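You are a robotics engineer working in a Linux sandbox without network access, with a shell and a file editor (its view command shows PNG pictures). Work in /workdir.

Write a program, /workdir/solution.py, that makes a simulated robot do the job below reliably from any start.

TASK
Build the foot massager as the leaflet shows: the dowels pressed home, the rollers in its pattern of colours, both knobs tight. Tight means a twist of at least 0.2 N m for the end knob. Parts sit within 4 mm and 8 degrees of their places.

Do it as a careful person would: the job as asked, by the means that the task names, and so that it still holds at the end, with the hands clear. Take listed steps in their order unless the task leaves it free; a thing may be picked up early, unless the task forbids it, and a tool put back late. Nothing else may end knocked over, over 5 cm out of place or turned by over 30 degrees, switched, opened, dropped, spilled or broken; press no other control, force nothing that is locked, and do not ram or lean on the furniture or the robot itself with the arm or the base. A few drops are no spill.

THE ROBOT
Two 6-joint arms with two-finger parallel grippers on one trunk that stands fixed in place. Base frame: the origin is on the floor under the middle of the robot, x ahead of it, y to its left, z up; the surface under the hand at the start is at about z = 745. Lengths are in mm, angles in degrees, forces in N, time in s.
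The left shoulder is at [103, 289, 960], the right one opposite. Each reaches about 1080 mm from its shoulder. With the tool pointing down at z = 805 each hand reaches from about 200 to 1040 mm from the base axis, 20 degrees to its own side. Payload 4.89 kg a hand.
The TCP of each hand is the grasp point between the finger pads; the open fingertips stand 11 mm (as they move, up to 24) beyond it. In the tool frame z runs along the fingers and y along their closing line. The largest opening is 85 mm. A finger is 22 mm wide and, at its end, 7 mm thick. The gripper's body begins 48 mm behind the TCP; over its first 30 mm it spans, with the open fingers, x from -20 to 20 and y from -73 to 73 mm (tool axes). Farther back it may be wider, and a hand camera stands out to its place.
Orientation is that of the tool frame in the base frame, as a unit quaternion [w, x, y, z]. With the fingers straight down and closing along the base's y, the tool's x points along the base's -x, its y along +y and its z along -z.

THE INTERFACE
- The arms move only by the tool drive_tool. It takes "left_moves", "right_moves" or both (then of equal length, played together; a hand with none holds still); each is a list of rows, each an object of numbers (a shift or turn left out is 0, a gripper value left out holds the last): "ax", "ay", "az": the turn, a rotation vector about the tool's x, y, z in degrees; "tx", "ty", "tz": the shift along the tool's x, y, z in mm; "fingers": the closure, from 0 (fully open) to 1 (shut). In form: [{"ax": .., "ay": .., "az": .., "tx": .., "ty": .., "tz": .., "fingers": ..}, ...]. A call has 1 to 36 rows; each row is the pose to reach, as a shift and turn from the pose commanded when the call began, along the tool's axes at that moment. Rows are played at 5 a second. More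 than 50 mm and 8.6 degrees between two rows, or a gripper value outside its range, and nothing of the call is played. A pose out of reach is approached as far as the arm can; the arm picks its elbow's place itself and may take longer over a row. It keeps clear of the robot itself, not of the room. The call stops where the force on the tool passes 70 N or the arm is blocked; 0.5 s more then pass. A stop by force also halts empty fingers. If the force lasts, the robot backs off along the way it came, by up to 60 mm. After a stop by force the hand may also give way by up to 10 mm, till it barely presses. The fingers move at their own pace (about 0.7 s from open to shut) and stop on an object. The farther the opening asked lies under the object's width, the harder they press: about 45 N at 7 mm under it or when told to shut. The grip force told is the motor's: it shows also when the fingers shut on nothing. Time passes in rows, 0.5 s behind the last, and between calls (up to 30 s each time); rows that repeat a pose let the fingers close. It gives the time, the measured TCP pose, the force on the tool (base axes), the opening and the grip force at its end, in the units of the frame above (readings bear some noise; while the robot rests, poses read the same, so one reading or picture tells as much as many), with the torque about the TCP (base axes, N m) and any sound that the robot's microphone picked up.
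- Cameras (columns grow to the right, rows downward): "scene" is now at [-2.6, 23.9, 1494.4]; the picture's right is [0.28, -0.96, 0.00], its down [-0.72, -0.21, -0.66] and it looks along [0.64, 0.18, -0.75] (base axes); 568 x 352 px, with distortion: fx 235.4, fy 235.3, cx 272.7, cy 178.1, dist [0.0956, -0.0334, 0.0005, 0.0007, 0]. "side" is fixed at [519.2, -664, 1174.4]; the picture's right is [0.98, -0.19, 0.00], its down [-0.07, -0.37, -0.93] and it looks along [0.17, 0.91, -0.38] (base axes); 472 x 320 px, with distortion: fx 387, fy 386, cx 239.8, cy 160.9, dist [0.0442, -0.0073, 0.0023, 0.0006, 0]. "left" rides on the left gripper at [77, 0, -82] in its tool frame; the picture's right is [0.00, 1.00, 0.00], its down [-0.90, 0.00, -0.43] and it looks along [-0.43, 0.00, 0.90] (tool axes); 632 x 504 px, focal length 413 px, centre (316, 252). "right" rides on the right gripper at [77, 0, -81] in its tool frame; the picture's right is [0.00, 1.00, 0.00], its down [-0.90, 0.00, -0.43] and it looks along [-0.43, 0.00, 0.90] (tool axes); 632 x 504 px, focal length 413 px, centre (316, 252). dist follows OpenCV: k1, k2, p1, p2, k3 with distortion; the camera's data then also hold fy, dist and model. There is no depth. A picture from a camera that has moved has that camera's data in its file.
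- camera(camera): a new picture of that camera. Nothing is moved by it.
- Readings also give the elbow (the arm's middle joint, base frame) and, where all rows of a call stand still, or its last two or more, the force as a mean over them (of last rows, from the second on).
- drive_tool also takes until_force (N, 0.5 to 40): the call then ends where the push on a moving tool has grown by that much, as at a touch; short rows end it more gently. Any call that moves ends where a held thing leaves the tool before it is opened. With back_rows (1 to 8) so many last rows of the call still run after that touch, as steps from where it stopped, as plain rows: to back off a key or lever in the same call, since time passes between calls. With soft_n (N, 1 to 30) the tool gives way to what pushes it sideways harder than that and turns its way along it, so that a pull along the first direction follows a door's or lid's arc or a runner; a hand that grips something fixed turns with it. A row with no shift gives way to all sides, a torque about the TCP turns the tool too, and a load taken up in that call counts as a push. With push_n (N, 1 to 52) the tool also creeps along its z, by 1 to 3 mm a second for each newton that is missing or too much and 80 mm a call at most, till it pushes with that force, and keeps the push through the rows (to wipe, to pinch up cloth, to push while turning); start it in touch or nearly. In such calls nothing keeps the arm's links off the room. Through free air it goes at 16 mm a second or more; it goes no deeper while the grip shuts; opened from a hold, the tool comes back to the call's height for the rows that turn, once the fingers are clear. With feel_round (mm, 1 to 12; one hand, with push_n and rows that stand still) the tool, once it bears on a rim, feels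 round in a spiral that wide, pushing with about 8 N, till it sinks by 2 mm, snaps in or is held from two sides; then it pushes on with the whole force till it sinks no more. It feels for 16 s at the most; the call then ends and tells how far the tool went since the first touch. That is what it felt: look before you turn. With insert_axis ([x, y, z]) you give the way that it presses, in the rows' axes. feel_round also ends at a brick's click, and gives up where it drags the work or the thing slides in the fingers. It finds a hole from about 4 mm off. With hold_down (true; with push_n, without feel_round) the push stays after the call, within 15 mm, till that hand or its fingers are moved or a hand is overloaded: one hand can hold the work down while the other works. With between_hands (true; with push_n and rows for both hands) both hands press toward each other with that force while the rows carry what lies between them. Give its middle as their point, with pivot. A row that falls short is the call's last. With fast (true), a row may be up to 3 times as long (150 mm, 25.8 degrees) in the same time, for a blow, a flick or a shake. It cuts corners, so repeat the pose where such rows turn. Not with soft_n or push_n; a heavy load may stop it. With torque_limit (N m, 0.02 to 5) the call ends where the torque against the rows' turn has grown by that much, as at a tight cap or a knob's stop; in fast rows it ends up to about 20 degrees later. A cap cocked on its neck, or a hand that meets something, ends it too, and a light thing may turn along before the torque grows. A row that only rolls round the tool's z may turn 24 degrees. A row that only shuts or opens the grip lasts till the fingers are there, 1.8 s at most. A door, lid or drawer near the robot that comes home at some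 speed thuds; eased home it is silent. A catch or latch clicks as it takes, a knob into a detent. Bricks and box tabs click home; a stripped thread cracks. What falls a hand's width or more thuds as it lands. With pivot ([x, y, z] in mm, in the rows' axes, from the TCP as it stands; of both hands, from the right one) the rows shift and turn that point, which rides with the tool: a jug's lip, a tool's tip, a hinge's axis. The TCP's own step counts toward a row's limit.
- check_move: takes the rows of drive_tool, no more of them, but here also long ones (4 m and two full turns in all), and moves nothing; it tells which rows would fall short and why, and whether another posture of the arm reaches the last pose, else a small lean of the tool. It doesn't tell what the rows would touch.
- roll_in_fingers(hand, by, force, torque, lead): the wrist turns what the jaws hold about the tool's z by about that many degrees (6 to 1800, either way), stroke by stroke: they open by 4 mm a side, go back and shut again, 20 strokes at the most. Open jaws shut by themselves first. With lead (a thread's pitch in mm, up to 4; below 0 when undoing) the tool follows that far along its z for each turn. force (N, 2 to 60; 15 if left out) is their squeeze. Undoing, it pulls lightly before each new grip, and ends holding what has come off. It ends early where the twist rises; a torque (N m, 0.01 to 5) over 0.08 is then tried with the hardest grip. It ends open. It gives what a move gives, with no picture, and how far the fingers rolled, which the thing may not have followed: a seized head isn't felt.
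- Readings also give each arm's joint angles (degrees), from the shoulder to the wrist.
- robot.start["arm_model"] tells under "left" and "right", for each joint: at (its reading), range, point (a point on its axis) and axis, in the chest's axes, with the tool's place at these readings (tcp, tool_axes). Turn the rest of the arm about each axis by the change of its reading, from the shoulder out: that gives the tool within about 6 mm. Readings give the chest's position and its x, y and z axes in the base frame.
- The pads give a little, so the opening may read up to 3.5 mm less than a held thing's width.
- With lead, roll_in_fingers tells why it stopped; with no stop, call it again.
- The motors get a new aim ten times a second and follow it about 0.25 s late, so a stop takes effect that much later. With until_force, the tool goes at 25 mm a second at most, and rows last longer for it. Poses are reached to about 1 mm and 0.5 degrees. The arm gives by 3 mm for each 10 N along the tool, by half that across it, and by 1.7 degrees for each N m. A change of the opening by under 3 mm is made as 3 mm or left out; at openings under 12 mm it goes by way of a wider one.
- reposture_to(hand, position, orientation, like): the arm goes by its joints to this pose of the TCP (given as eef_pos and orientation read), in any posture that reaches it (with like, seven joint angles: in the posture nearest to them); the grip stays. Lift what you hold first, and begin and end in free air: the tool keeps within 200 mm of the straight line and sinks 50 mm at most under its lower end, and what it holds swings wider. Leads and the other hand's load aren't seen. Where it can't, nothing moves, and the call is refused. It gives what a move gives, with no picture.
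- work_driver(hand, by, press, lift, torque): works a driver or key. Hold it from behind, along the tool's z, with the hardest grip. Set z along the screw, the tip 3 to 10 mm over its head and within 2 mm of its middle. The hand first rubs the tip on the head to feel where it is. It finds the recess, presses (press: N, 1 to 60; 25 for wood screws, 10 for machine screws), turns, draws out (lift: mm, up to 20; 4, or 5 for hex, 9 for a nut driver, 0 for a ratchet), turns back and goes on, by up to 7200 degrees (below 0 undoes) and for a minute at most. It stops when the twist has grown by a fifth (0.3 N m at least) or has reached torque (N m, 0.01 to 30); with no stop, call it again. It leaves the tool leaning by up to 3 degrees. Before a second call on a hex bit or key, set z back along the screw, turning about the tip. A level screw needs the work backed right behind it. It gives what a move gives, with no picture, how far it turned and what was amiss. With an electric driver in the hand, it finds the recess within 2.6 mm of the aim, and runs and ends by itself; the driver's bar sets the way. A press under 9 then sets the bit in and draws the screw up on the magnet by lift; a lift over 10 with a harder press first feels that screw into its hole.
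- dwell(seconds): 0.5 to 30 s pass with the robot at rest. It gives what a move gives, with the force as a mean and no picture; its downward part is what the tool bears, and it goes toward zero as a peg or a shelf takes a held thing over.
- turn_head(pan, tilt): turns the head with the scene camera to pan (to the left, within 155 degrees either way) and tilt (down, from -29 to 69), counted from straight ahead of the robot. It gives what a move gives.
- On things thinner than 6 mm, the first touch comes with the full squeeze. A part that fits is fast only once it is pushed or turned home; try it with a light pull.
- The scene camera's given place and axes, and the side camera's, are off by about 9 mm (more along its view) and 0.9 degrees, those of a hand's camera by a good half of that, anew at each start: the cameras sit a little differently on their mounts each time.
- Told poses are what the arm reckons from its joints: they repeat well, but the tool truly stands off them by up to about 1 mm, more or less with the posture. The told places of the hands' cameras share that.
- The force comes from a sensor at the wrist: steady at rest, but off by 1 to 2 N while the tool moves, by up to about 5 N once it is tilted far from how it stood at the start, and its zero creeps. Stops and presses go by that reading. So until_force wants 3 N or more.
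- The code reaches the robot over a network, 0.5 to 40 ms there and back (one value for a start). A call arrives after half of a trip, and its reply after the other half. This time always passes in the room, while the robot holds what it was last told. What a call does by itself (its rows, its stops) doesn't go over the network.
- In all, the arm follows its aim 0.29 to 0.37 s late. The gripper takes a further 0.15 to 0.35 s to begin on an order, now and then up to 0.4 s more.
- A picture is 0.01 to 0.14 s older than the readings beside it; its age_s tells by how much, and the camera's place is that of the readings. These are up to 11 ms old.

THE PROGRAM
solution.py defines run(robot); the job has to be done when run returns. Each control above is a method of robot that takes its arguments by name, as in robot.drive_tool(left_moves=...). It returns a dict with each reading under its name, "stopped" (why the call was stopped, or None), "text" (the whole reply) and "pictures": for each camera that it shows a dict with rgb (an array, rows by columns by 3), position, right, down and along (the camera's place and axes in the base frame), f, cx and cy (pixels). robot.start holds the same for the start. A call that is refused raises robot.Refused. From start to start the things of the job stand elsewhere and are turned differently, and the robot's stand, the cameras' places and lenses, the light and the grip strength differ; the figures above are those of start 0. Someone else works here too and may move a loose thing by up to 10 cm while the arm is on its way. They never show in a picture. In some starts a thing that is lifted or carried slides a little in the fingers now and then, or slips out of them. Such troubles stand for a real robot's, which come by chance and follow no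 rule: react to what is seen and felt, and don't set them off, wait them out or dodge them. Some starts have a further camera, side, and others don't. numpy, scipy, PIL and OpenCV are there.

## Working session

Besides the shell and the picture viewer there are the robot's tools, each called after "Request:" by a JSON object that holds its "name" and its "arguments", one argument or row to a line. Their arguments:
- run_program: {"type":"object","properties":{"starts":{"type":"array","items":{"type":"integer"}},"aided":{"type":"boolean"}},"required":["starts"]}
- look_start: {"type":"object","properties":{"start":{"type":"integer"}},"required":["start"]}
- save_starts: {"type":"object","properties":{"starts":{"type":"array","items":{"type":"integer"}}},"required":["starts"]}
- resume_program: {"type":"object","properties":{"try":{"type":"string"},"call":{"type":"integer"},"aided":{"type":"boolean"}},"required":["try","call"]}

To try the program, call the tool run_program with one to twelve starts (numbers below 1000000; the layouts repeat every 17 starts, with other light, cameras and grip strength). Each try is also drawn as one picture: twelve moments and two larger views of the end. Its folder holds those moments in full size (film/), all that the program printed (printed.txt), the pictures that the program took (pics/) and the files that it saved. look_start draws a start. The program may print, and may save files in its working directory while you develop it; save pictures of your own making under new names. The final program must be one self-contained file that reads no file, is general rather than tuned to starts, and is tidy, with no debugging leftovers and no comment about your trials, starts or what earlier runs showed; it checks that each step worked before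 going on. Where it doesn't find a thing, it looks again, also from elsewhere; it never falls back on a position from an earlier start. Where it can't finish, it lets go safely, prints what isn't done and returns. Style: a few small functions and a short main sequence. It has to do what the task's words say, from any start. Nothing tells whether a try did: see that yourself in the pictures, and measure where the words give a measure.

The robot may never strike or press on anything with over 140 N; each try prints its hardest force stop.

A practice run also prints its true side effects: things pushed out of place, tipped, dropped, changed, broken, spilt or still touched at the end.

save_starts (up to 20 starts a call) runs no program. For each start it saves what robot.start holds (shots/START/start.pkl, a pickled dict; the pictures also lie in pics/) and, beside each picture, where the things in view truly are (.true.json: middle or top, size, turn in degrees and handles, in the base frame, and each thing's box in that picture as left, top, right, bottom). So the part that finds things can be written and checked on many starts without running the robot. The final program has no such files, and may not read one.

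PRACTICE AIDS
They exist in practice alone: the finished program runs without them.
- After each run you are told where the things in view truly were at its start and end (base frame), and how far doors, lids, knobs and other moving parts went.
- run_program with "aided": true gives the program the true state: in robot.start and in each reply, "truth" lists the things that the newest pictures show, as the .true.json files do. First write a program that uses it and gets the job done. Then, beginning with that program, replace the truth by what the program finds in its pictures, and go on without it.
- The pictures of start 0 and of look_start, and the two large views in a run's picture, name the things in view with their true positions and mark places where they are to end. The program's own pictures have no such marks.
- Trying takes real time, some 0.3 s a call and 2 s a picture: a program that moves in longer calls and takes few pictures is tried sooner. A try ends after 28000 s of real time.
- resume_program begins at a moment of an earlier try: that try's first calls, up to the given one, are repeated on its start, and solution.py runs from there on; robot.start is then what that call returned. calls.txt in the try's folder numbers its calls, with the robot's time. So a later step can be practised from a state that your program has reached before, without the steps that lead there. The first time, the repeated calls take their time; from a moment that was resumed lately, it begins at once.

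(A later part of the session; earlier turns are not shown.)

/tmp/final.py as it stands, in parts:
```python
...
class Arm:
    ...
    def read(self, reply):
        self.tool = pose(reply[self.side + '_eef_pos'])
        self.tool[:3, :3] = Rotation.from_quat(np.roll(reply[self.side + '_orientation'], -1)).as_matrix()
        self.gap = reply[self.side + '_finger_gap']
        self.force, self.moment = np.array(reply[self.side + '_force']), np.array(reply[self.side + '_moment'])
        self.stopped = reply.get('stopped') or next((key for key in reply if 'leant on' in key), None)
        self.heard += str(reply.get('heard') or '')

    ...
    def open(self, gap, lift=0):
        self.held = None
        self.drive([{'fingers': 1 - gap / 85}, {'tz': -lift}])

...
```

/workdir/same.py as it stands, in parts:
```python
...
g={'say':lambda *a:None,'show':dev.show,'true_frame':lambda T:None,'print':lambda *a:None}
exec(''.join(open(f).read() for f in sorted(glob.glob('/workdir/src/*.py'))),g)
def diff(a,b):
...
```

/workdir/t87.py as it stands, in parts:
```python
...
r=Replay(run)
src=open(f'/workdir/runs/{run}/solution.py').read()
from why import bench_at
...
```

```bash
cd /workdir && sed -n 900,1430p /tmp/final.py
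```

```text
        self.working = arm
        return arm

    def park(self, arm):
        """Takes a hand up beside the head, where the other arm passes under it."""
        yaws = yaw_of(self.table) + arm.sign * np.arange(10, -61, -10)
        tools = [tool_pose(arm.base + 240 * heading(yaw) + 460 * UP, yaw, 0) for yaw in yaws]
        arm.travel(tools[np.argmin(self.costs(arm, tools, arm.spheres()) + np.arange(len(tools)))])

    def view(self, arm, point, yaw, height=HIGH):
        """A picture of a point from high above, as near to looking along yaw as the arm can."""
        ways = list(product(range(-60, 61, 15), range(0, -36, -7), (0, 60, 120)))
        tools = [viewpoint(point - short * heading(yaw + turn), yaw + turn, tilt, height) for turn, tilt, short in ways]
        cost = self.costs(arm, tools, arm.spheres()) + abs(np.array(ways)) @ (.4, 1, .5)
        if np.isfinite(cost.min()):
            self.use(arm).travel(tools[cost.argmin()], None if arm.held else 85)
            return arm.look()

    def sweep(self):
        """Each arm's pictures of its half of the kit, from elsewhere each time, and from all round a sought place."""
        turn, shift = ((0, 0), (25, 40), (-25, -40), (45, -20), (-45, 20))[self.surveys % 5]
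        self.surveys += 1
        views = {}
        for arm in self.arms:
            spots = [carry(self.table, (depth, min(self.middle + arm.sign * along + shift, -130), 0))
                     for depth, alongs in ((110, (390, 190, -10)), (330, (-10, 190, 390))) for along in alongs]
            if self.sought is not None and arm.sign * (carry(inverse(self.table), self.sought)[1] - self.middle) > 0:
                spots += [self.sought + 100 * heading(turn + angle) for angle in range(0, 360, 72)]
            taken = [self.view(arm, spot, yaw_of(self.table) + turn) for spot in spots]
            views[arm] = [picture for picture in taken if picture]
        return views

    def survey(self, wanted):
        """Finds the frame and all loose parts anew; the first time also the cameras' mounts and the table's edges."""
        if self.middle is None:
            self.get_bearings()
        views = self.sweep()
        pictures = sum(views.values(), [])
        if self.strangers is None:
            for arm in self.arms:
                arm.mount, arm.mount_error = calibrate(views[arm], arm.told_mount, self.table, self.middle), 1.5
            self.table[:], _ = find_table(pictures, self.table, np.arange(-3, 3.1, .5), 100)
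        self.find_planks(Survey(pictures, self.table, self.middle))
        chart = Survey([self.seen_from_above(picture, self.frame.pose, self.fitted, BASE_TOP) for picture in pictures],
                       self.table, self.middle)
        self.parts += chart.loose_parts([self.frame] + self.parts)
        kinds = [part.kind for part in self.parts + self.fitted + [arm.held for arm in self.arms if arm.held]]
        if kinds.count(wanted) < [step.kind for step in STEPS].count(wanted):
            self.parts += chart.strays(wanted, [self.frame] + self.parts, self.fixtures)
        self.strangers = chart.strangers([self.frame] + self.parts)
        if not len(self.fixtures):
            self.fixtures = self.strangers

    def find_planks(self, chart):
        """The frame is the plank that has its rods; another one is the rail."""
        planks, fits = list(islice(chart.candidates('frame', [], .6), 3)), []
        for plank in planks:
            plank.confirmed(chart.showing(plank))
            if heading(yaw_of(plank.pose)) @ self.table[:3, 1] < 0:
                plank.pose = plank.pose @ pose(turn=UP * 180)
            fits.append((*self.fit_frame(chart.showing(plank), plank.pose, self.fitted), plank))
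        found, share, frame = max(fits, key=share_of, default=(None, 0, None))
        rails = [Part('rail', plank.pose) for plank in planks if plank is not frame]
        rails = [rail for rail in rails if rail.confirmed(chart.showing(rail))]
        if share < .5 or not (rails or self.fitted):
            raise Setback('the frame and the rail were not both found')
        self.frame, self.parts = Part('frame', found), rails[:1]




# ---------------------------------------------------------------- the job

def stacked(layers, pegs):
    return [Part(kind, pose((x, 0, BASE_TOP + KINDS[kind].height * n)))
            for n, layer in enumerate(layers) for kind, x in zip(layer, pegs)]


# The parts in the leaflet's order, each at its pose on the frame.
STEPS = ([Part('dowel', pose((x, 0, DOWEL_TOP - 143))) for x in DOWELS]
         + stacked(STUDDED_LAYERS, DOWELS) + stacked(RIBBED_LAYERS, RODS)
         + [Part('rail', pose(UP * SHOULDER))] + [Part('knob', pose((x, 0, SHOULDER + 16))) for x in RODS])

# The heights of a part's underside where it first meets the frame, and where it is surely on its way.
ENTRY = {'dowel': (BASE_TOP, BASE_TOP - 3.5), 'red': (DOWEL_TOP, DOWEL_TOP - 10), 'brown': (DOWEL_TOP, DOWEL_TOP - 10),
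         'ribbed': (ROD_TOP, SHOULDER - 10), 'rail': (ROD_TOP, SHOULDER + 4), 'knob': (ROD_TOP, ROD_TOP + 4)}
# How a part is felt in: mm a row, the forces at which to stop in turn, how many places are tried and how far apart.
Feel = namedtuple('Feel', 'speed forces places spacing')
FEEL = {'dowel': Feel(1.5, [14, 18, 10], 13, 1.7), 'red': Feel(5, [9], 13, 2.3), 'brown': Feel(5, [9], 13, 2.3),
        'ribbed': Feel(4, [10], 13, 2.3), 'rail': Feel(1.5, [4, 12], 19, 1.2), 'knob': Feel(2, [5], 7, 2)}
HONEYCOMB = sorted((i * heading(0) + j * heading(60) for i, j in product(range(-2, 3), repeat=2)), key=np.linalg.norm)


def best_take(bench, arm, part, tilt):
    return bench.best_pose(arm, part, tilt, part.pose, bench.posts(ignoring=part), slant=True)


def best_put(bench, arm, step, tilt):
    """The best way to hold a part on the frame, as far down its peg as the hand has room."""
    if step.kind == 'knob' and tilt or step.kind == 'rail' and tilt < -14:
        return Choice(np.inf, None)
    goal, posts = bench.on_frame(step), bench.posts()
    heights = np.arange(0, max(ENTRY[step.kind][1] - step.place[2] - 8, 1), 10)
    ways = [bench.best_pose(arm, goal, tilt, raised(goal.pose, height), posts, slant=step.kind == 'rail')
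            for height in heights]
    return cheapest(Choice(way.cost + height / 3, way.tool) for way, height in zip(ways, heights))


def close_looks(bench, arm, part, tool):
    """Pictures of a part: first from over it, then from two other sides, since something tall may hide it."""
    yield arm.look()
    yield from filter(None, (bench.view(arm, part.place, yaw_and_tilt(tool)[0] + turn, CLEAR) for turn in (90, -90)))


def pick(bench, arm, part, tool):
    """Takes a loose part, after a close look at it."""
    above, others = raised(tool, 90), bench.others(part)
    bench.use(arm).travel(above, part.span + 16)
    if not any(part.confirmed([picture], (16, 8, 4, 2)) for picture in close_looks(bench, arm, part, tool)):
        raise Setback(f'a {part.kind} part was no longer in its place')
    if arm.tool[2, 3] > above[2, 3] + 10:
        arm.travel(above, part.span + 16)
    yaw, tilt = yaw_and_tilt(tool)
    upright = part.pose @ pose(turn=UP * part.symmetry * round((yaw - yaw_of(part.pose)) / part.symmetry))
    tool = upright @ inverse(grip_on(part, tilt))
    if arm.move(tool, until_force=6) and arm.tool[2, 3] > tool[2, 3] + 4:
        raise Setback(f'the fingers met something on the way to a {part.kind} part')
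    arm.shut()
    if not part.width - 3 < arm.gap < part.span + 3:
        raise Setback(f'the fingers missed a {part.kind} part')
    bench.parts, arm.held, arm.grip = others, part, inverse(arm.tool) @ upright
    arm.grip[1, 3] = grip_on(part, tilt)[1, 3]
    part.pose, arm.first_grip, arm.tilt = upright, arm.grip, round(tilt)
    arm.move(raised(arm.tool, 30), step=15)
    arm.rise(arm.safe_height())


def put_down(bench, arm, tool):
    """Stands the held part on the table, or a dowel in its stand."""
    part = arm.held
    level = part.place[2] if part.kind == 'dowel' else TABLE
    tool = raised(tool, level - (tool @ arm.grip)[2, 3])
    arm.travel(raised(tool, 40))
    arm.move(raised(tool, -6), step=10, until_force=4)
    where = pose([*place_of(arm.load())[:2], level], UP * (yaw_of(arm.load()) - part.turn))
    bench.parts.append(Part(part.kind, where, part.fallen))
    arm.open(part.span + 14)
    arm.rise(arm.safe_height())


def put_back(bench, arm):
    put_down(bench, arm, best_take(bench, arm, arm.held, arm.tilt).tool)


def free_spots(bench, part):
    """The part as it could stand elsewhere on the table, with room around it."""
    places = grid(bench.table, np.arange(70, 380, 50), np.arange(bench.middle - 400, min(bench.middle + 400, -120), 50))
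    spots = [Part(part.kind, pose(place, UP * yaw), part.fallen)
             for place in places.reshape(-1, 3) for yaw in range(0, part.symmetry, 45)]
    posts = bench.posts(ignoring=part)
    return [spot for spot in spots if (spot.distance_to(posts) - posts[:, 2]).min() > 22]


def relay(bench, parts, user, user_tilt):
    """Moves one of some parts, by whatever hold gets it, to a free spot where an arm can take it with a tilt."""
    ways = [(best_take(bench, arm, hold, tilt).cost + 2 * (hold.span - hold.width) + abs(hold.grip_along)
             + 8 * bench.holds_tried.count((arm, tilt)), hold, arm, tilt)
            for part in parts for hold in part.holds() for arm in bench.arms for tilt in TILTS + (42, 50)]
    cost, hold, arm, tilt = cheapest(ways)
    spots = [(best_take(bench, arm, spot.regarded(hold.turn, hold.grip_along), tilt), spot)
             for spot in free_spots(bench, hold) if np.isfinite(cost)]
    cost, tool = cheapest((way.cost + best_take(bench, user, spot, user_tilt).cost + spot.apart(hold) / 50, way.tool)
                          for way, spot in spots)
    bench.sought = hold.place
    if np.isinf(cost) or hold.kind == 'dowel' and not hold.fallen:
        raise Setback(f'no {hold.kind} part could be reached')
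    bench.holds_tried.append((arm, tilt))
    pick(bench, arm, hold, best_take(bench, arm, hold, tilt).tool)
    put_down(bench, arm, tool)
    bench.sought = None
    return bench.parts[-1]


def take(bench, parts, uses):
    """Takes one of some parts by a hold (arm, tilt) whose use costs little, if need be by way of a free spot."""
    uses = {hold: cost + 5 * (hold[0] is not bench.working) + 8 * bench.holds_tried.count(hold)
            for hold, cost in uses.items() if np.isfinite(cost)}
    if not uses:
        raise Setback('the frame was out of reach')
    cost, part, arm, tilt = cheapest(
        (best_take(bench, arm, part, tilt).cost + use + part.apart(bench.frame) / 25, part, arm, tilt)
        for part in parts for (arm, tilt), use in uses.items())
    if np.isinf(cost) or part.leans:
        arm, tilt = min(uses, key=uses.get)
        part = relay(bench, parts, arm, tilt)
    bench.holds_tried.append((arm, tilt))
    pick(bench, arm, part, best_take(bench, arm, part, tilt).tool)
    return arm


def stand_up(bench, part, step):
    """Turns a fallen part a quarter turn back: the hand takes it tilted one way and is then tilted the other.

    The part is stood on the table for a fresh hold, but a dowel stays in the hand.
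    """
    stays = part.kind == 'dowel'
    arm = take(bench, [part], {(arm, 50): best_put(bench, arm, step, -40).cost if stays else 0 for arm in bench.arms})
    arm.held, arm.tilt = Part(part.kind, arm.held.pose, part.fallen - 1), arm.tilt - 90
    quarter_turn = toppled(part.kind, part.fallen) @ inverse(toppled(part.kind, arm.held.fallen))
    arm.grip = arm.first_grip = arm.grip @ quarter_turn
    if not stays:
        put_aside(bench, arm)


def put_aside(bench, arm):
    """Puts the held part on a free spot near where it was."""
    ways = [(best_take(bench, arm, spot, arm.tilt), spot) for spot in free_spots(bench, arm.held)]
    cost, tool = cheapest((way.cost + spot.apart(arm.held) / 50, way.tool) for way, spot in ways)
    if np.isinf(cost):
        raise Setback('there was no free spot on the table')
    put_down(bench, arm, tool)


def fetch(bench, step):
    """Gets an upright part for a step into a hand that can fit it. One that has fallen onto the frame comes first."""
    for arm in bench.arms:
        if arm.held and arm.held.fallen:
            put_aside(bench, arm)
    while not (holders := [arm for arm in bench.arms if arm.held]):
        parts = [part for part in bench.parts if part.kind == step.kind]
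        if not parts:
            raise Setback(f'no {step.kind} part was found')
        parts = [part for part in parts if bench.frame.distance_to(part.place) < 15] or parts
        if upright := [part for part in parts if not part.fallen]:
            take(bench, upright, {(arm, tilt): best_put(bench, arm, step, tilt).cost
                                  for arm, tilt in product(bench.arms, TILTS)})
        else:
            stand_up(bench, max(parts, key=lambda part: part.share), step)
    return holders[0]


def aim(bench, arm, step, tool):
    """Looks at the frame and the held part together; returns the pose at which to let the part go."""
    yaw, tilt = yaw_and_tilt(tool)
    goal = inverse(bench.frame.pose) @ tool @ grip_on(step, tilt)
    spots = [(50, 75), (-50, 75), (-50, -75), (50, -75)] if step.kind == 'rail' else [step.place[:2]]
    views = []
    for spot in carry(bench.frame.pose, [(x, y, ENTRY[step.kind][0]) for x, y in spots]):
        tools = [viewpoint(spot + ahead * heading(yaw), yaw, tilt, height)
                 for height in (CLEAR, arm.safe_height()) for ahead in (0, 20, -20)]
        costs = bench.costs(arm, tools, arm.spheres(), bench.posts())
        views.append(Choice(costs.min(), tools[costs.argmin()]))
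    pictures = []
    for view in [view for view in views if np.isfinite(view.cost)] or views[:1]:
        arm.travel(view.tool)
        pictures.append(arm.look())
    if not bench.measure_frame(pictures, pegs=RODS if step.kind == 'rail' else DOWELS + RODS):
        raise Setback('the frame was no longer in its place')
    return bench.frame.pose @ goal


def gauge(bench, arm, hole):
    """Touches the frame beside a hole with the held dowel. That tells better than a picture how far it has slid."""
    arm.grip = arm.first_grip
    spots = [pose(aside * bench.frame.pose[:3, 1]) @ hole for aside in (15, -15)]
    spot = spots[bench.costs(arm, spots @ inverse(arm.grip), hand_spheres(arm.gap), bench.posts()).argmin()]
    arm.travel(raised(spot, 30) @ inverse(arm.grip))
    if not arm.bring(raised(spot, -18), step=2, until_force=FEEL['dowel'].forces[0]):
        raise Setback('the dowel did not meet the frame')
    slid = arm.load()[2, 3] - spot[2, 3]
    arm.grip = inverse(arm.tool) @ raised(arm.load(), -slid)
    arm.bring(raised(spot, 10))
    arm.look()


def feel_in(arm, goal, entry, entered):
    """Lowers the held part from its entry height toward a pose. Where it does not enter, it is lifted clear again."""
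    hover, feel = raised(goal, entry + 4 - goal[2, 3]), FEEL[arm.held.kind]
    arm.line_up(hover)
    weight = arm.force[2]
    for force in feel.forces:
        touched = arm.bring(raised(goal, -3), step=feel.speed, until_force=force)
        if not touched or arm.load()[2, 3] > (entry + entered) / 2:
            break
    if arm.load()[2, 3] < entered:
        return True
    arm.look()
    arm.bring(hover)
    jammed = arm.force[2] < weight - 5
    if jammed:
        arm.bring(goal, step=feel.speed, until_force=20)
    return jammed


def nudges(kind):
    """The changes of a part's pose to try, the likeliest first. The rail has to meet two rods, so it is also turned."""
    feel, turns = FEEL[kind], (0, .7, -.7) if kind == 'rail' else (0,)
    return [pose(feel.spacing * spot, UP * turn) for turn in turns for spot in HONEYCOMB[:feel.places]]


def set_on(bench, arm, step):
    """Lowers the held part into its hole or onto its pegs, feeling for the way in."""
    put = best_put(bench, bench.use(arm), step, arm.tilt)
    if np.isinf(put.cost):
        put_back(bench, arm)
        raise Setback('the frame was out of reach')
    goal = aim(bench, arm, step, put.tool)
    entry, entered = (bench.frame.place[2] + height for height in ENTRY[step.kind])
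    if step.kind == 'dowel':
        gauge(bench, arm, raised(goal, entry - goal[2, 3]))
    else:
        arm.travel(raised(goal, entry + 15 - goal[2, 3]) @ inverse(arm.grip))
    if not any(feel_in(arm, goal @ nudge, entry, entered) for nudge in nudges(step.kind)):
        if step.kind in ('red', 'brown', 'rail'):
            put_back(bench, arm)
            straighten(bench, STEPS[:2])
        raise Setback(f'a {step.kind} part would not go on')
    if step.kind == 'knob':
        start_thread(arm)
    arm.open(step.width + 14)
    arm.rise(arm.safe_height())


def upright_hold(bench, step):
    """The arm that best reaches a fitted part from straight above, and its tool pose there."""
    ways = [(best_put(bench, arm, step, 0), arm) for arm in bench.arms]
    way, arm = min(ways, key=lambda way: way[0].cost + 5 * (way[1] is not bench.working))
    if np.isinf(way.cost):
        raise Setback(f'the {step.kind} was out of reach')
    return bench.use(arm), way.tool


def fit_on_frame(bench, step, picture):
    """The pose of a step's part on the frame, and what share of it is seen. A dowel may lean, a knob stand high."""
    expected, level = bench.on_frame(step).pose, BASE_TOP if step.kind == 'dowel' else step.place[2] + step.height
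    views = [(bench.seen_from_above(picture, bench.frame.pose, bench.fitted, level), step.on_frame)]
    if step.kind == 'dowel':
        found, share = max((locate(views, expected @ pose(turn=5 * lean), (1, 1, 2, 2, 2, 0), (12, 6, 2))
                            for lean in HONEYCOMB[:19]), key=share_of)
        return found, share - .1                        # the best of many guesses flatters
    if step.kind == 'knob':
        return locate(views, expected, (1, 1, 4, 0, 0, 0), (12, 6, 2))
    return locate(views, expected, (1, 1, 1, 0, 0, 0), (4, 2))


def inspect(bench, step):
    """How far the top of a step's part is off its place, or None if it is not there. In doubt, it looks again."""
    top = UP * step.height
    for turn in 0, 60, -120:
        views = (bench.view(arm, bench.on_frame(step).place + top, yaw_and_tilt(arm.tool)[0] + turn, CLEAR)
                 for arm in sorted(bench.arms, key=lambda arm: arm is not bench.working))
        picture = next(filter(None, views), None)
        if not picture or not bench.measure_frame([picture], [step]) and not bench.measure_frame([picture]):
            raise Setback('the frame was not seen in its place')
        found, share = fit_on_frame(bench, step, picture)
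        if share > .52:
            return carry(found - bench.on_frame(step).pose, top)
        if share < .36:
            break
    return None


def on_dowel(bench, dowel):
    """The arm and the tool pose at which shut fingertips stand on a dowel that is home."""
    arm, tool = upright_hold(bench, Part('dowel', raised(dowel.pose, 28)))
    return arm, pose(carry(bench.frame.pose, [*dowel.place[:2], DOWEL_TOP + fingertip(0)]) - place_of(tool)) @ tool


def either_way_round(bench, arm, tool):
    """A pose for a pinch from above, or the same turned half round if that suits the arm better."""
    tools = [tool, tool @ pose(turn=UP * 180)]
    return tools[bench.costs(arm, tools, hand_spheres(34)).argmin()]


def set_upright(bench, dowel, lean):
    """Takes a dowel that leans in the mouth of its hole by its top, across the lean, and sets it in."""
    arm, tool = on_dowel(bench, dowel)
    tool = raised(either_way_round(bench, arm, tool_pose(place_of(tool), azimuth(lean), 0)), -10)
    arm.travel(raised(pose(lean) @ tool, 30), 34)
    if not arm.move(pose(lean) @ tool, until_force=6):
        arm.shut()
        arm.move(tool, step=4, until_force=15)
        arm.move(raised(tool, -8), step=1.5, until_force=15)
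        arm.open(34)
    arm.rise(arm.safe_height())


def press_home(bench, dowel):
    """Presses a dowel down with the shut fingertips, a little harder each time and without drifting aside."""
    arm, tool = on_dowel(bench, dowel)
    arm.travel(raised(tool, 20), 0)
    arm.move(raised(tool, -5), step=3, until_force=5)
    for _ in range(14):
        proud = arm.tool[2, 3] - tool[2, 3]
        if arm.force[2] > 48 or proud < -4:
            break
        arm.move(raised(tool, proud - 2.5))
    arm.move(raised(tool, 20))
    if proud < -4 or proud > 2.3 and not any('snap' in hand.heard for hand in bench.arms):
        raise Setback('a dowel did not go home')


def straighten(bench, dowels):
    """Dowels have play in their holes. A pinch at the top from two sides sets each upright, in line with the rods."""
    arm, _ = on_dowel(bench, dowels[0])
    pictures = [bench.view(arm, bench.frame.place + UP * SHOULDER, yaw_of(bench.frame.pose) - 90 + turn, CLEAR)
                for turn in (-60, 0, 60)]
    if not bench.measure_frame([*filter(None, pictures)], pegs=RODS):
        raise Setback('the frame was not seen in its place')
    for dowel in dowels:
        arm, tool = on_dowel(bench, dowel)
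        for pinch in tool, either_way_round(bench, arm, tool @ pose(turn=UP * 90)):
            arm.travel(raised(pinch, 15), 34)
            if not arm.move(raised(pinch, -9), until_force=6):
                arm.shut()
                arm.open(34)
        arm.rise(arm.safe_height())


def twist(arm, by, rate, **options):
    rows = math.ceil(abs(by) / rate)
    arm.drive([{'az': by * (n + 1) / rows} for n in range(rows)], **options)
    return bool(arm.stopped)


def start_thread(arm):
    twist(arm, 160 - arm.posture(arm.tool)[2], 15, push_n=4, torque_limit=.12)


def regrip(arm, tool, roll):
    """Opens, rolls the wrist back to an angle and grips the knob again, no lower than a tool pose."""
    place = [*tool[:2, 3], max(arm.tool[2, 3], tool[2, 3])]
    arm.open(40, lift=5)
    twist(arm, roll - arm.posture(arm.tool)[2], 24)
    arm.move(tool_pose(place, yaw_and_tilt(arm.tool)[0], 0))
    arm.shut()
    if abs(arm.gap - KINDS['knob'].width) > 3:
        raise Setback('the fingers missed a knob')


def tighten(bench, step):
    """Screws a knob down stroke by stroke. Pressing on it keeps the frame from turning along."""
    arm, tool = upright_hold(bench, step)
    arm.travel(raised(tool, 30), 40)
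    arm.move(raised(tool, 6), until_force=5)
    tight = False
    for _ in range(12):
        regrip(arm, tool, -160)
        if twist(arm, 320, 9, push_n=10, torque_limit=.15):
            regrip(arm, tool, 0)
            arm.drive([{}] * 6, push_n=16)
            if tight := twist(arm, 28, .8, push_n=16, torque_limit=.38) or arm.moment[2] > .32:
                break
    arm.open(42, lift=5)
    arm.rise(arm.safe_height())
    offset = inspect(bench, step)
    if not tight or offset is None or offset[2] > 5:
        raise Setback('a knob did not come down tight')


def clear_hands(bench):
    """Loosens empty fingers from whatever they are round, and lifts both hands."""
    for arm in bench.arms:
        if not arm.held and arm.gap < 75:
            arm.open(min(arm.gap + 12, 85))
        arm.rise(arm.safe_height())


def fit_part(bench, step, again):
    """Sets the part of a step on the frame, unless an earlier attempt has left it there, and makes it fast."""
    if step.kind == 'rail' and not again:
        straighten(bench, STEPS[:2])
    if not again or any(arm.held for arm in bench.arms) or (offset := inspect(bench, step)) is None:
        set_on(bench, fetch(bench, step), step)
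        if (offset := inspect(bench, step)) is None:
            raise Setback(f'a {step.kind} part did not stay in its place')
    if step.kind == 'dowel':
        if np.linalg.norm(offset[:2]) > 7:
            set_upright(bench, step, offset)
        press_home(bench, step)
        straighten(bench, [step])
    if step.kind == 'knob':
        tighten(bench, step)


def do_step(bench, step):
    """Does a step and tells whether it worked. After a setback it takes stock of the table and tries again."""
    bench.holds_tried, bench.sought = [], None
    for arm in bench.arms:
        arm.heard = ''
    for attempt in range(10):
        try:
            if attempt:
                clear_hands(bench)
            if attempt or not bench.frame:
                bench.survey(step.kind)
            fit_part(bench, step, again=attempt > 0)
            bench.fitted.append(step)
            return True
        except (Setback, bench.robot.Refused) as setback:
            print('Setback:', setback)
    return False


def leave(bench):
    """Puts back what is still held and takes the hands away."""
    for arm in bench.arms:
        with suppress(Setback, bench.robot.Refused):
            if arm.held:
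                put_down(bench, arm, arm.held.pose @ inverse(arm.grip))
            clear_hands(bench)
            bench.park(arm)


def run(robot):
    bench = Bench(robot)
    for step in STEPS:
        if not do_step(bench, step):
            print('Not done:', ', '.join(step.kind for step in STEPS[len(bench.fitted):]))
            break
    leave(bench)
```

```bash
cd /workdir && cat > final.sh <<'EOF'
#!/bin/sh
cd /workdir && python3 - <<'PY'
import glob, re, ast
text = ''.join(open(f).read() for f in sorted(glob.glob('src/*.py')))
text = ''.join(line for line in text.splitlines(True) if not line.rstrip().endswith('# DEV'))
text = re.sub(r'\n+(# -{20,})', r'\n\n\n\1', text)
text = re.sub(r'\n{4,}', '\n\n\n', text).rstrip() + '\n'
ast.parse(text)
open('solution.py', 'w').write(text)
PY
wc -l solution.py
EOF
./final.sh; grep -nE "say\(|DEV|REC|truth|open\(['\"]|pickle" solution.py; awk 'length>120' solution.py | wc -l; python3 -m pyflakes solution.py 2>&1 | head; diff <(grep -v '^$' /tmp/final.py) <(grep -v '^$' solution.py) && echo same
```

```text
1422 solution.py
0
python3.13: No module named pyflakes
same
```

Request:
{"name": "run_program", "arguments": {
  "starts": [306,307,308,309,310,311],
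  "aided": false
}}

```text
start 306: the program ran to its end; ended at 1383 s after 769 calls; force stops 0; side effects: none; picture: runs/057_start306/film.png
truly, at the start (base frame, mm): massager frame middle [680.0, 165.0, 827.0], turned -90.0 degrees; ribbed roller middle [554.0, 96.0, 765.0], turned -57.0 degrees; ribbed roller middle [883.0, 184.0, 765.0], turned -158.0 degrees; ribbed roller middle [618.0, -5.0, 765.0], turned -3.0 degrees; brown studded roller middle [608.0, 498.0, 760.0], turned -134.0 degrees; red studded roller middle [513.0, 244.0, 760.0], turned 142.0 degrees; brown studded roller middle [592.0, -176.0, 760.0], turned 179.0 degrees; red studded roller middle [895.0, -115.0, 760.0], turned 80.0 degrees; red studded roller middle [588.0, 334.0, 760.0], turned 95.0 degrees; brown studded roller middle [639.0, -114.0, 760.0], turned 4.0 degrees; red studded roller middle [552.0, -93.0, 760.0], turned -72.0 degrees; brown studded roller middle [788.0, 448.0, 760.0], turned -118.0 degrees; ribbed roller middle [675.0, 421.0, 765.0], turned -11.0 degrees; ribbed roller middle [705.0, -34.0, 765.0], turned -117.0 degrees; ribbed roller middle [751.0, 176.0, 765.0], turned -105.0 degrees; side rail middle [815.0, 245.0, 753.0], turned -90.0 degrees
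truly, at the end (base frame, mm): massager frame middle [689.0, 166.0, 827.0], turned -91.0 degrees; ribbed roller middle [690.0, 247.0, 781.0], turned -117.0 degrees; ribbed roller middle [690.0, 247.0, 861.0], turned 131.0 degrees; ribbed roller middle [688.0, 86.0, 781.0], turned -39.0 degrees; brown studded roller middle [689.0, 139.0, 866.0], turned 122.0 degrees; red studded roller middle [689.0, 139.0, 776.0], turned 88.0 degrees; brown studded roller middle [689.0, 139.0, 806.0], turned -144.0 degrees; red studded roller middle [690.0, 193.0, 866.0], turned 43.0 degrees; red studded roller middle [689.0, 139.0, 836.0], turned 13.0 degrees; brown studded roller middle [690.0, 193.0, 776.0], turned -6.0 degrees; red studded roller middle [690.0, 193.0, 806.0], turned -38.0 degrees; brown studded roller middle [690.0, 193.0, 836.0], turned 162.0 degrees; ribbed roller middle [687.0, 86.0, 821.0], turned -81.0 degrees; ribbed roller middle [690.0, 247.0, 821.0], turned -146.0 degrees; ribbed roller middle [687.0, 86.0, 861.0], turned -14.0 degrees; side rail middle [688.0, 166.0, 891.0], turned -91.0 degrees
Setback: the fingers met something on the way to a red part
Setback: a red part slipped out of the fingers
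Setback: a red part was no longer in its place

start 307: the program ran to its end; ended at 1091 s after 630 calls; force stops 0; side effects: none; picture: runs/057_start307/film.png
truly, at the start (base frame, mm): massager frame middle [673.0, -333.0, 827.0], turned -135.0 degrees; ribbed roller middle [501.0, -399.0, 765.0], turned 156.0 degrees; ribbed roller middle [991.0, -174.0, 765.0], turned -24.0 degrees; ribbed roller middle [748.0, -352.0, 765.0], turned 35.0 degrees; brown studded roller middle [908.0, -102.0, 760.0], turned 21.0 degrees; red studded roller middle [753.0, -174.0, 760.0], turned -93.0 degrees; brown studded roller middle [573.0, -239.0, 760.0], turned -79.0 degrees; red studded roller middle [552.0, -500.0, 760.0], turned 59.0 degrees; red studded roller middle [822.0, -297.0, 760.0], turned -31.0 degrees; brown studded roller middle [382.0, -511.0, 760.0], turned -164.0 degrees; red studded roller middle [351.0, -594.0, 760.0], turned -101.0 degrees; brown studded roller middle [658.0, -224.0, 760.0], turned 32.0 degrees; ribbed roller middle [904.0, -208.0, 765.0], turned 129.0 degrees; ribbed roller middle [395.0, -431.0, 765.0], turned -30.0 degrees; ribbed roller middle [489.0, -617.0, 765.0], turned -35.0 degrees; side rail middle [911.0, -345.0, 753.0], turned -140.0 degrees
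truly, at the end (base frame, mm): massager frame middle [679.0, -334.0, 827.0], turned -136.0 degrees; ribbed roller middle [737.0, -278.0, 781.0], turned 180.0 degrees; ribbed roller middle [621.0, -391.0, 861.0], turned -30.0 degrees; ribbed roller middle [621.0, -391.0, 821.0], turned -64.0 degrees; brown studded roller middle [699.0, -315.0, 836.0], turned 24.0 degrees; red studded roller middle [699.0, -315.0, 806.0], turned -98.0 degrees; brown studded roller middle [661.0, -353.0, 806.0], turned -71.0 degrees; red studded roller middle [661.0, -353.0, 836.0], turned 93.0 degrees; red studded roller middle [661.0, -353.0, 776.0], turned -41.0 degrees; brown studded roller middle [661.0, -354.0, 866.0], turned -108.0 degrees; red studded roller middle [699.0, -315.0, 866.0], turned -39.0 degrees; brown studded roller middle [699.0, -315.0, 776.0], turned 34.0 degrees; ribbed roller middle [737.0, -277.0, 821.0], turned 123.0 degrees; ribbed roller middle [738.0, -278.0, 861.0], turned 19.0 degrees; ribbed roller middle [621.0, -391.0, 781.0], turned 35.0 degrees; side rail middle [680.0, -335.0, 891.0], turned -136.0 degrees

start 308: the program ran to its end; ended at 1120 s after 617 calls; force stops 0; side effects: none; picture: runs/057_start308/film.png
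truly, at the start (base frame, mm): massager frame middle [781.0, 204.0, 827.0], turned -89.0 degrees; ribbed roller middle [659.0, 349.0, 765.0], turned 117.0 degrees; ribbed roller middle [715.0, 603.0, 765.0], turned -2.0 degrees; ribbed roller middle [843.0, -49.0, 765.0], turned -134.0 degrees; brown studded roller middle [714.0, 540.0, 760.0], turned 81.0 degrees; red studded roller middle [828.0, 435.0, 760.0], turned 114.0 degrees; brown studded roller middle [928.0, 125.0, 760.0], turned -41.0 degrees; red studded roller middle [709.0, 4.0, 760.0], turned 168.0 degrees; red studded roller middle [755.0, 414.0, 760.0], turned -148.0 degrees; brown studded roller middle [730.0, -142.0, 760.0], turned -152.0 degrees; red studded roller middle [673.0, 200.0, 760.0], turned 44.0 degrees; brown studded roller middle [632.0, 460.0, 760.0], turned -13.0 degrees; ribbed roller middle [829.0, 529.0, 765.0], turned 136.0 degrees; ribbed roller middle [674.0, 136.0, 765.0], turned -178.0 degrees; ribbed roller middle [638.0, 13.0, 765.0], turned 98.0 degrees; side rail middle [908.0, 282.0, 753.0], turned 59.0 degrees
truly, at the end (base frame, mm): massager frame middle [783.0, 203.0, 827.0], turned -87.0 degrees; ribbed roller middle [787.0, 122.0, 781.0], turned 53.0 degrees; ribbed roller middle [786.0, 122.0, 861.0], turned -168.0 degrees; ribbed roller middle [779.0, 284.0, 861.0], turned -164.0 degrees; brown studded roller middle [782.0, 230.0, 836.0], turned 56.0 degrees; red studded roller middle [782.0, 230.0, 866.0], turned 59.0 degrees; brown studded roller middle [785.0, 175.0, 866.0], turned -53.0 degrees; red studded roller middle [784.0, 175.0, 836.0], turned 138.0 degrees; red studded roller middle [782.0, 229.0, 806.0], turned 153.0 degrees; brown studded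 roller middle [784.0, 175.0, 806.0], turned -165.0 degrees; red studded roller middle [784.0, 175.0, 776.0], turned 45.0 degrees; brown studded roller middle [781.0, 230.0, 776.0], turned -67.0 degrees; ribbed roller middle [787.0, 122.0, 821.0], turned 14.0 degrees; ribbed roller middle [778.0, 284.0, 781.0], turned 131.0 degrees; ribbed roller middle [779.0, 284.0, 821.0], turned 77.0 degrees; side rail middle [783.0, 202.0, 891.0], turned -87.0 degrees

start 309: the program ran to its end; ended at 1162 s after 653 calls; force stops 0; side effects: none; picture: runs/057_start309/film.png
truly, at the start (base frame, mm): massager frame middle [755.0, 146.0, 827.0], turned -93.0 degrees; ribbed roller middle [766.0, 306.0, 765.0], turned -163.0 degrees; ribbed roller middle [846.0, 282.0, 765.0], turned -105.0 degrees; ribbed roller middle [725.0, -32.0, 765.0], turned -123.0 degrees; brown studded roller middle [759.0, 399.0, 760.0], turned 57.0 degrees; red studded roller middle [628.0, -36.0, 760.0], turned 74.0 degrees; brown studded roller middle [938.0, -15.0, 760.0], turned -18.0 degrees; red studded roller middle [645.0, -124.0, 760.0], turned 105.0 degrees; red studded roller middle [985.0, 150.0, 760.0], turned -100.0 degrees; brown studded roller middle [789.0, -155.0, 760.0], turned 162.0 degrees; red studded roller middle [723.0, -129.0, 760.0], turned -152.0 degrees; brown studded roller middle [743.0, 522.0, 760.0], turned -55.0 degrees; ribbed roller middle [687.0, 314.0, 765.0], turned -45.0 degrees; ribbed roller middle [660.0, 242.0, 765.0], turned 114.0 degrees; ribbed roller middle [797.0, -6.0, 765.0], turned -180.0 degrees; side rail middle [915.0, 195.0, 753.0], turned -90.0 degrees
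truly, at the end (base frame, mm): massager frame middle [755.0, 146.0, 827.0], turned -93.0 degrees; ribbed roller middle [766.0, 304.0, 765.0], turned -164.0 degrees; ribbed roller middle [846.0, 282.0, 765.0], turned -105.0 degrees; ribbed roller middle [725.0, -32.0, 765.0], turned -123.0 degrees; brown studded roller middle [757.0, 173.0, 776.0], turned -91.0 degrees; red studded roller middle [754.0, 119.0, 776.0], turned 57.0 degrees; brown studded roller middle [938.0, -15.0, 760.0], turned -18.0 degrees; red studded roller middle [754.0, 119.0, 806.0], turned 89.0 degrees; red studded roller middle [754.0, 119.0, 836.0], turned -167.0 degrees; brown studded roller middle [756.0, 172.0, 836.0], turned -158.0 degrees; red studded roller middle [757.0, 173.0, 806.0], turned -82.0 degrees; brown studded roller middle [743.0, 522.0, 760.0], turned -55.0 degrees; ribbed roller middle [687.0, 314.0, 765.0], turned -45.0 degrees; ribbed roller middle [660.0, 242.0, 765.0], turned 114.0 degrees; ribbed roller middle [797.0, -6.0, 765.0], turned -180.0 degrees; side rail middle [915.0, 195.0, 753.0], turned -90.0 degrees
Setback: a brown part slipped out of the fingers
Setback: the fingers missed a red part
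Setback: a red part slipped out of the fingers
Setback: no red part was found
Setback: no red part was found
Setback: no red part was found
Setback: no red part was found
Setback: no red part was found
Setback: no red part was found
Setback: no red part was found
Setback: no red part was found
Setback: no red part was found
Setback: no red part was found
Not done: red, brown, ribbed, ribbed, ribbed, ribbed, ribbed, ribbed, rail, knob, knob

start 310: the program ran to its end; ended at 1703 s after 927 calls; force stops 0; side effects: fm knob1 on the floor; picture: runs/057_start310/film.png
truly, at the start (base frame, mm): massager frame middle [780.0, 115.0, 827.0], turned -90.0 degrees; ribbed roller middle [694.0, 307.0, 765.0], turned 61.0 degrees; ribbed roller middle [816.0, 391.0, 765.0], turned -178.0 degrees; ribbed roller middle [875.0, 49.0, 765.0], turned -178.0 degrees; brown studded roller middle [791.0, 472.0, 760.0], turned -125.0 degrees; red studded roller middle [845.0, 110.0, 760.0], turned -98.0 degrees; brown studded roller middle [637.0, -88.0, 760.0], turned -99.0 degrees; red studded roller middle [955.0, -129.0, 760.0], turned -25.0 degrees; red studded roller middle [686.0, 83.0, 760.0], turned -72.0 degrees; brown studded roller middle [887.0, -22.0, 760.0], turned -114.0 degrees; red studded roller middle [633.0, 177.0, 760.0], turned 147.0 degrees; brown studded roller middle [704.0, 175.0, 760.0], turned -96.0 degrees; ribbed roller middle [898.0, 370.0, 765.0], turned 66.0 degrees; ribbed roller middle [725.0, -142.0, 765.0], turned 160.0 degrees; ribbed roller middle [780.0, 277.0, 765.0], turned -72.0 degrees; side rail middle [920.0, 196.0, 753.0], turned -90.0 degrees
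truly, at the end (base frame, mm): massager frame middle [780.0, 116.0, 827.0], turned -90.0 degrees; ribbed roller middle [779.0, 35.0, 781.0], turned 1.0 degrees; ribbed roller middle [780.0, 196.0, 821.0], turned 97.0 degrees; ribbed roller middle [781.0, 197.0, 861.0], turned 1.0 degrees; brown studded roller middle [780.0, 88.0, 866.0], turned 47.0 degrees; red studded roller middle [780.0, 89.0, 836.0], turned 44.0 degrees; brown studded roller middle [780.0, 89.0, 806.0], turned -127.0 degrees; red studded roller middle [781.0, 142.0, 866.0], turned 16.0 degrees; red studded roller middle [780.0, 89.0, 776.0], turned -97.0 degrees; brown studded roller middle [781.0, 142.0, 836.0], turned -81.0 degrees; red studded roller middle [781.0, 143.0, 806.0], turned 118.0 degrees; brown studded roller middle [780.0, 143.0, 776.0], turned -112.0 degrees; ribbed roller middle [779.0, 35.0, 861.0], turned -3.0 degrees; ribbed roller middle [779.0, 35.0, 821.0], turned 136.0 degrees; ribbed roller middle [780.0, 197.0, 781.0], turned -106.0 degrees; side rail middle [780.0, 116.0, 891.0], turned -91.0 degrees
Setback: a brown part slipped out of the fingers
Setback: the fingers missed a ribbed part
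Setback: a knob part did not stay in its place
Setback: no knob part was found
Setback: no knob part was found
Setback: no knob part was found
Setback: a knob part was no longer in its place
Setback: no knob part was found
Setback: no knob part was found
Setback: no knob part was found
Setback: no knob part was found
Setback: no knob part was found
Not done: knob

start 311: the program ran to its end; ended at 1911 s after 1076 calls; force stops 0; side effects: fm knob0 on the floor; picture: runs/057_start311/film.png
truly, at the start (base frame, mm): massager frame middle [716.0, 205.0, 827.0], turned -91.0 degrees; ribbed roller middle [677.0, 419.0, 765.0], turned -65.0 degrees; ribbed roller middle [949.0, 462.0, 765.0], turned 104.0 degrees; ribbed roller middle [581.0, 166.0, 765.0], turned 100.0 degrees; brown studded roller middle [586.0, 342.0, 760.0], turned 149.0 degrees; red studded roller middle [662.0, 541.0, 760.0], turned -30.0 degrees; brown studded roller middle [606.0, -112.0, 760.0], turned 77.0 degrees; red studded roller middle [881.0, -85.0, 760.0], turned -27.0 degrees; red studded roller middle [643.0, 124.0, 760.0], turned 97.0 degrees; brown studded roller middle [834.0, -171.0, 760.0], turned 117.0 degrees; red studded roller middle [683.0, -115.0, 760.0], turned -131.0 degrees; brown studded roller middle [576.0, -37.0, 760.0], turned -2.0 degrees; ribbed roller middle [863.0, 403.0, 765.0], turned 13.0 degrees; ribbed roller middle [652.0, 43.0, 765.0], turned 18.0 degrees; ribbed roller middle [996.0, -114.0, 765.0], turned 52.0 degrees; side rail middle [879.0, 137.0, 753.0], turned -102.0 degrees
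truly, at the end (base frame, mm): massager frame middle [715.0, 203.0, 827.0], turned -90.0 degrees; ribbed roller middle [716.0, 284.0, 821.0], turned -13.0 degrees; ribbed roller middle [716.0, 284.0, 861.0], turned 132.0 degrees; ribbed roller middle [716.0, 284.0, 781.0], turned 166.0 degrees; brown studded roller middle [715.0, 230.0, 776.0], turned 102.0 degrees; red studded roller middle [714.0, 176.0, 836.0], turned -76.0 degrees; brown studded roller middle [715.0, 230.0, 836.0], turned 59.0 degrees; red studded roller middle [715.0, 230.0, 806.0], turned 8.0 degrees; red studded roller middle [715.0, 230.0, 866.0], turned 120.0 degrees; brown studded roller middle [714.0, 176.0, 866.0], turned 161.0 degrees; red studded roller middle [715.0, 177.0, 776.0], turned -158.0 degrees; brown studded roller middle [715.0, 176.0, 806.0], turned -19.0 degrees; ribbed roller middle [715.0, 122.0, 821.0], turned -63.0 degrees; ribbed roller middle [714.0, 122.0, 781.0], turned -32.0 degrees; ribbed roller middle [715.0, 122.0, 861.0], turned 97.0 degrees; side rail middle [715.0, 203.0, 891.0], turned 90.0 degrees
Setback: a red part slipped out of the fingers
Setback: a red part slipped out of the fingers
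Setback: a red part was no longer in its place
Setback: a knob part slipped out of the fingers
Setback: no knob part was found
Setback: no knob part was found
Setback: a knob part was no longer in its place
Setback: no knob part was found
Setback: no knob part was found
Setback: no knob part was found
Setback: no knob part was found
Setback: no knob part was found
Setback: no knob part was found
Not done: knob
```

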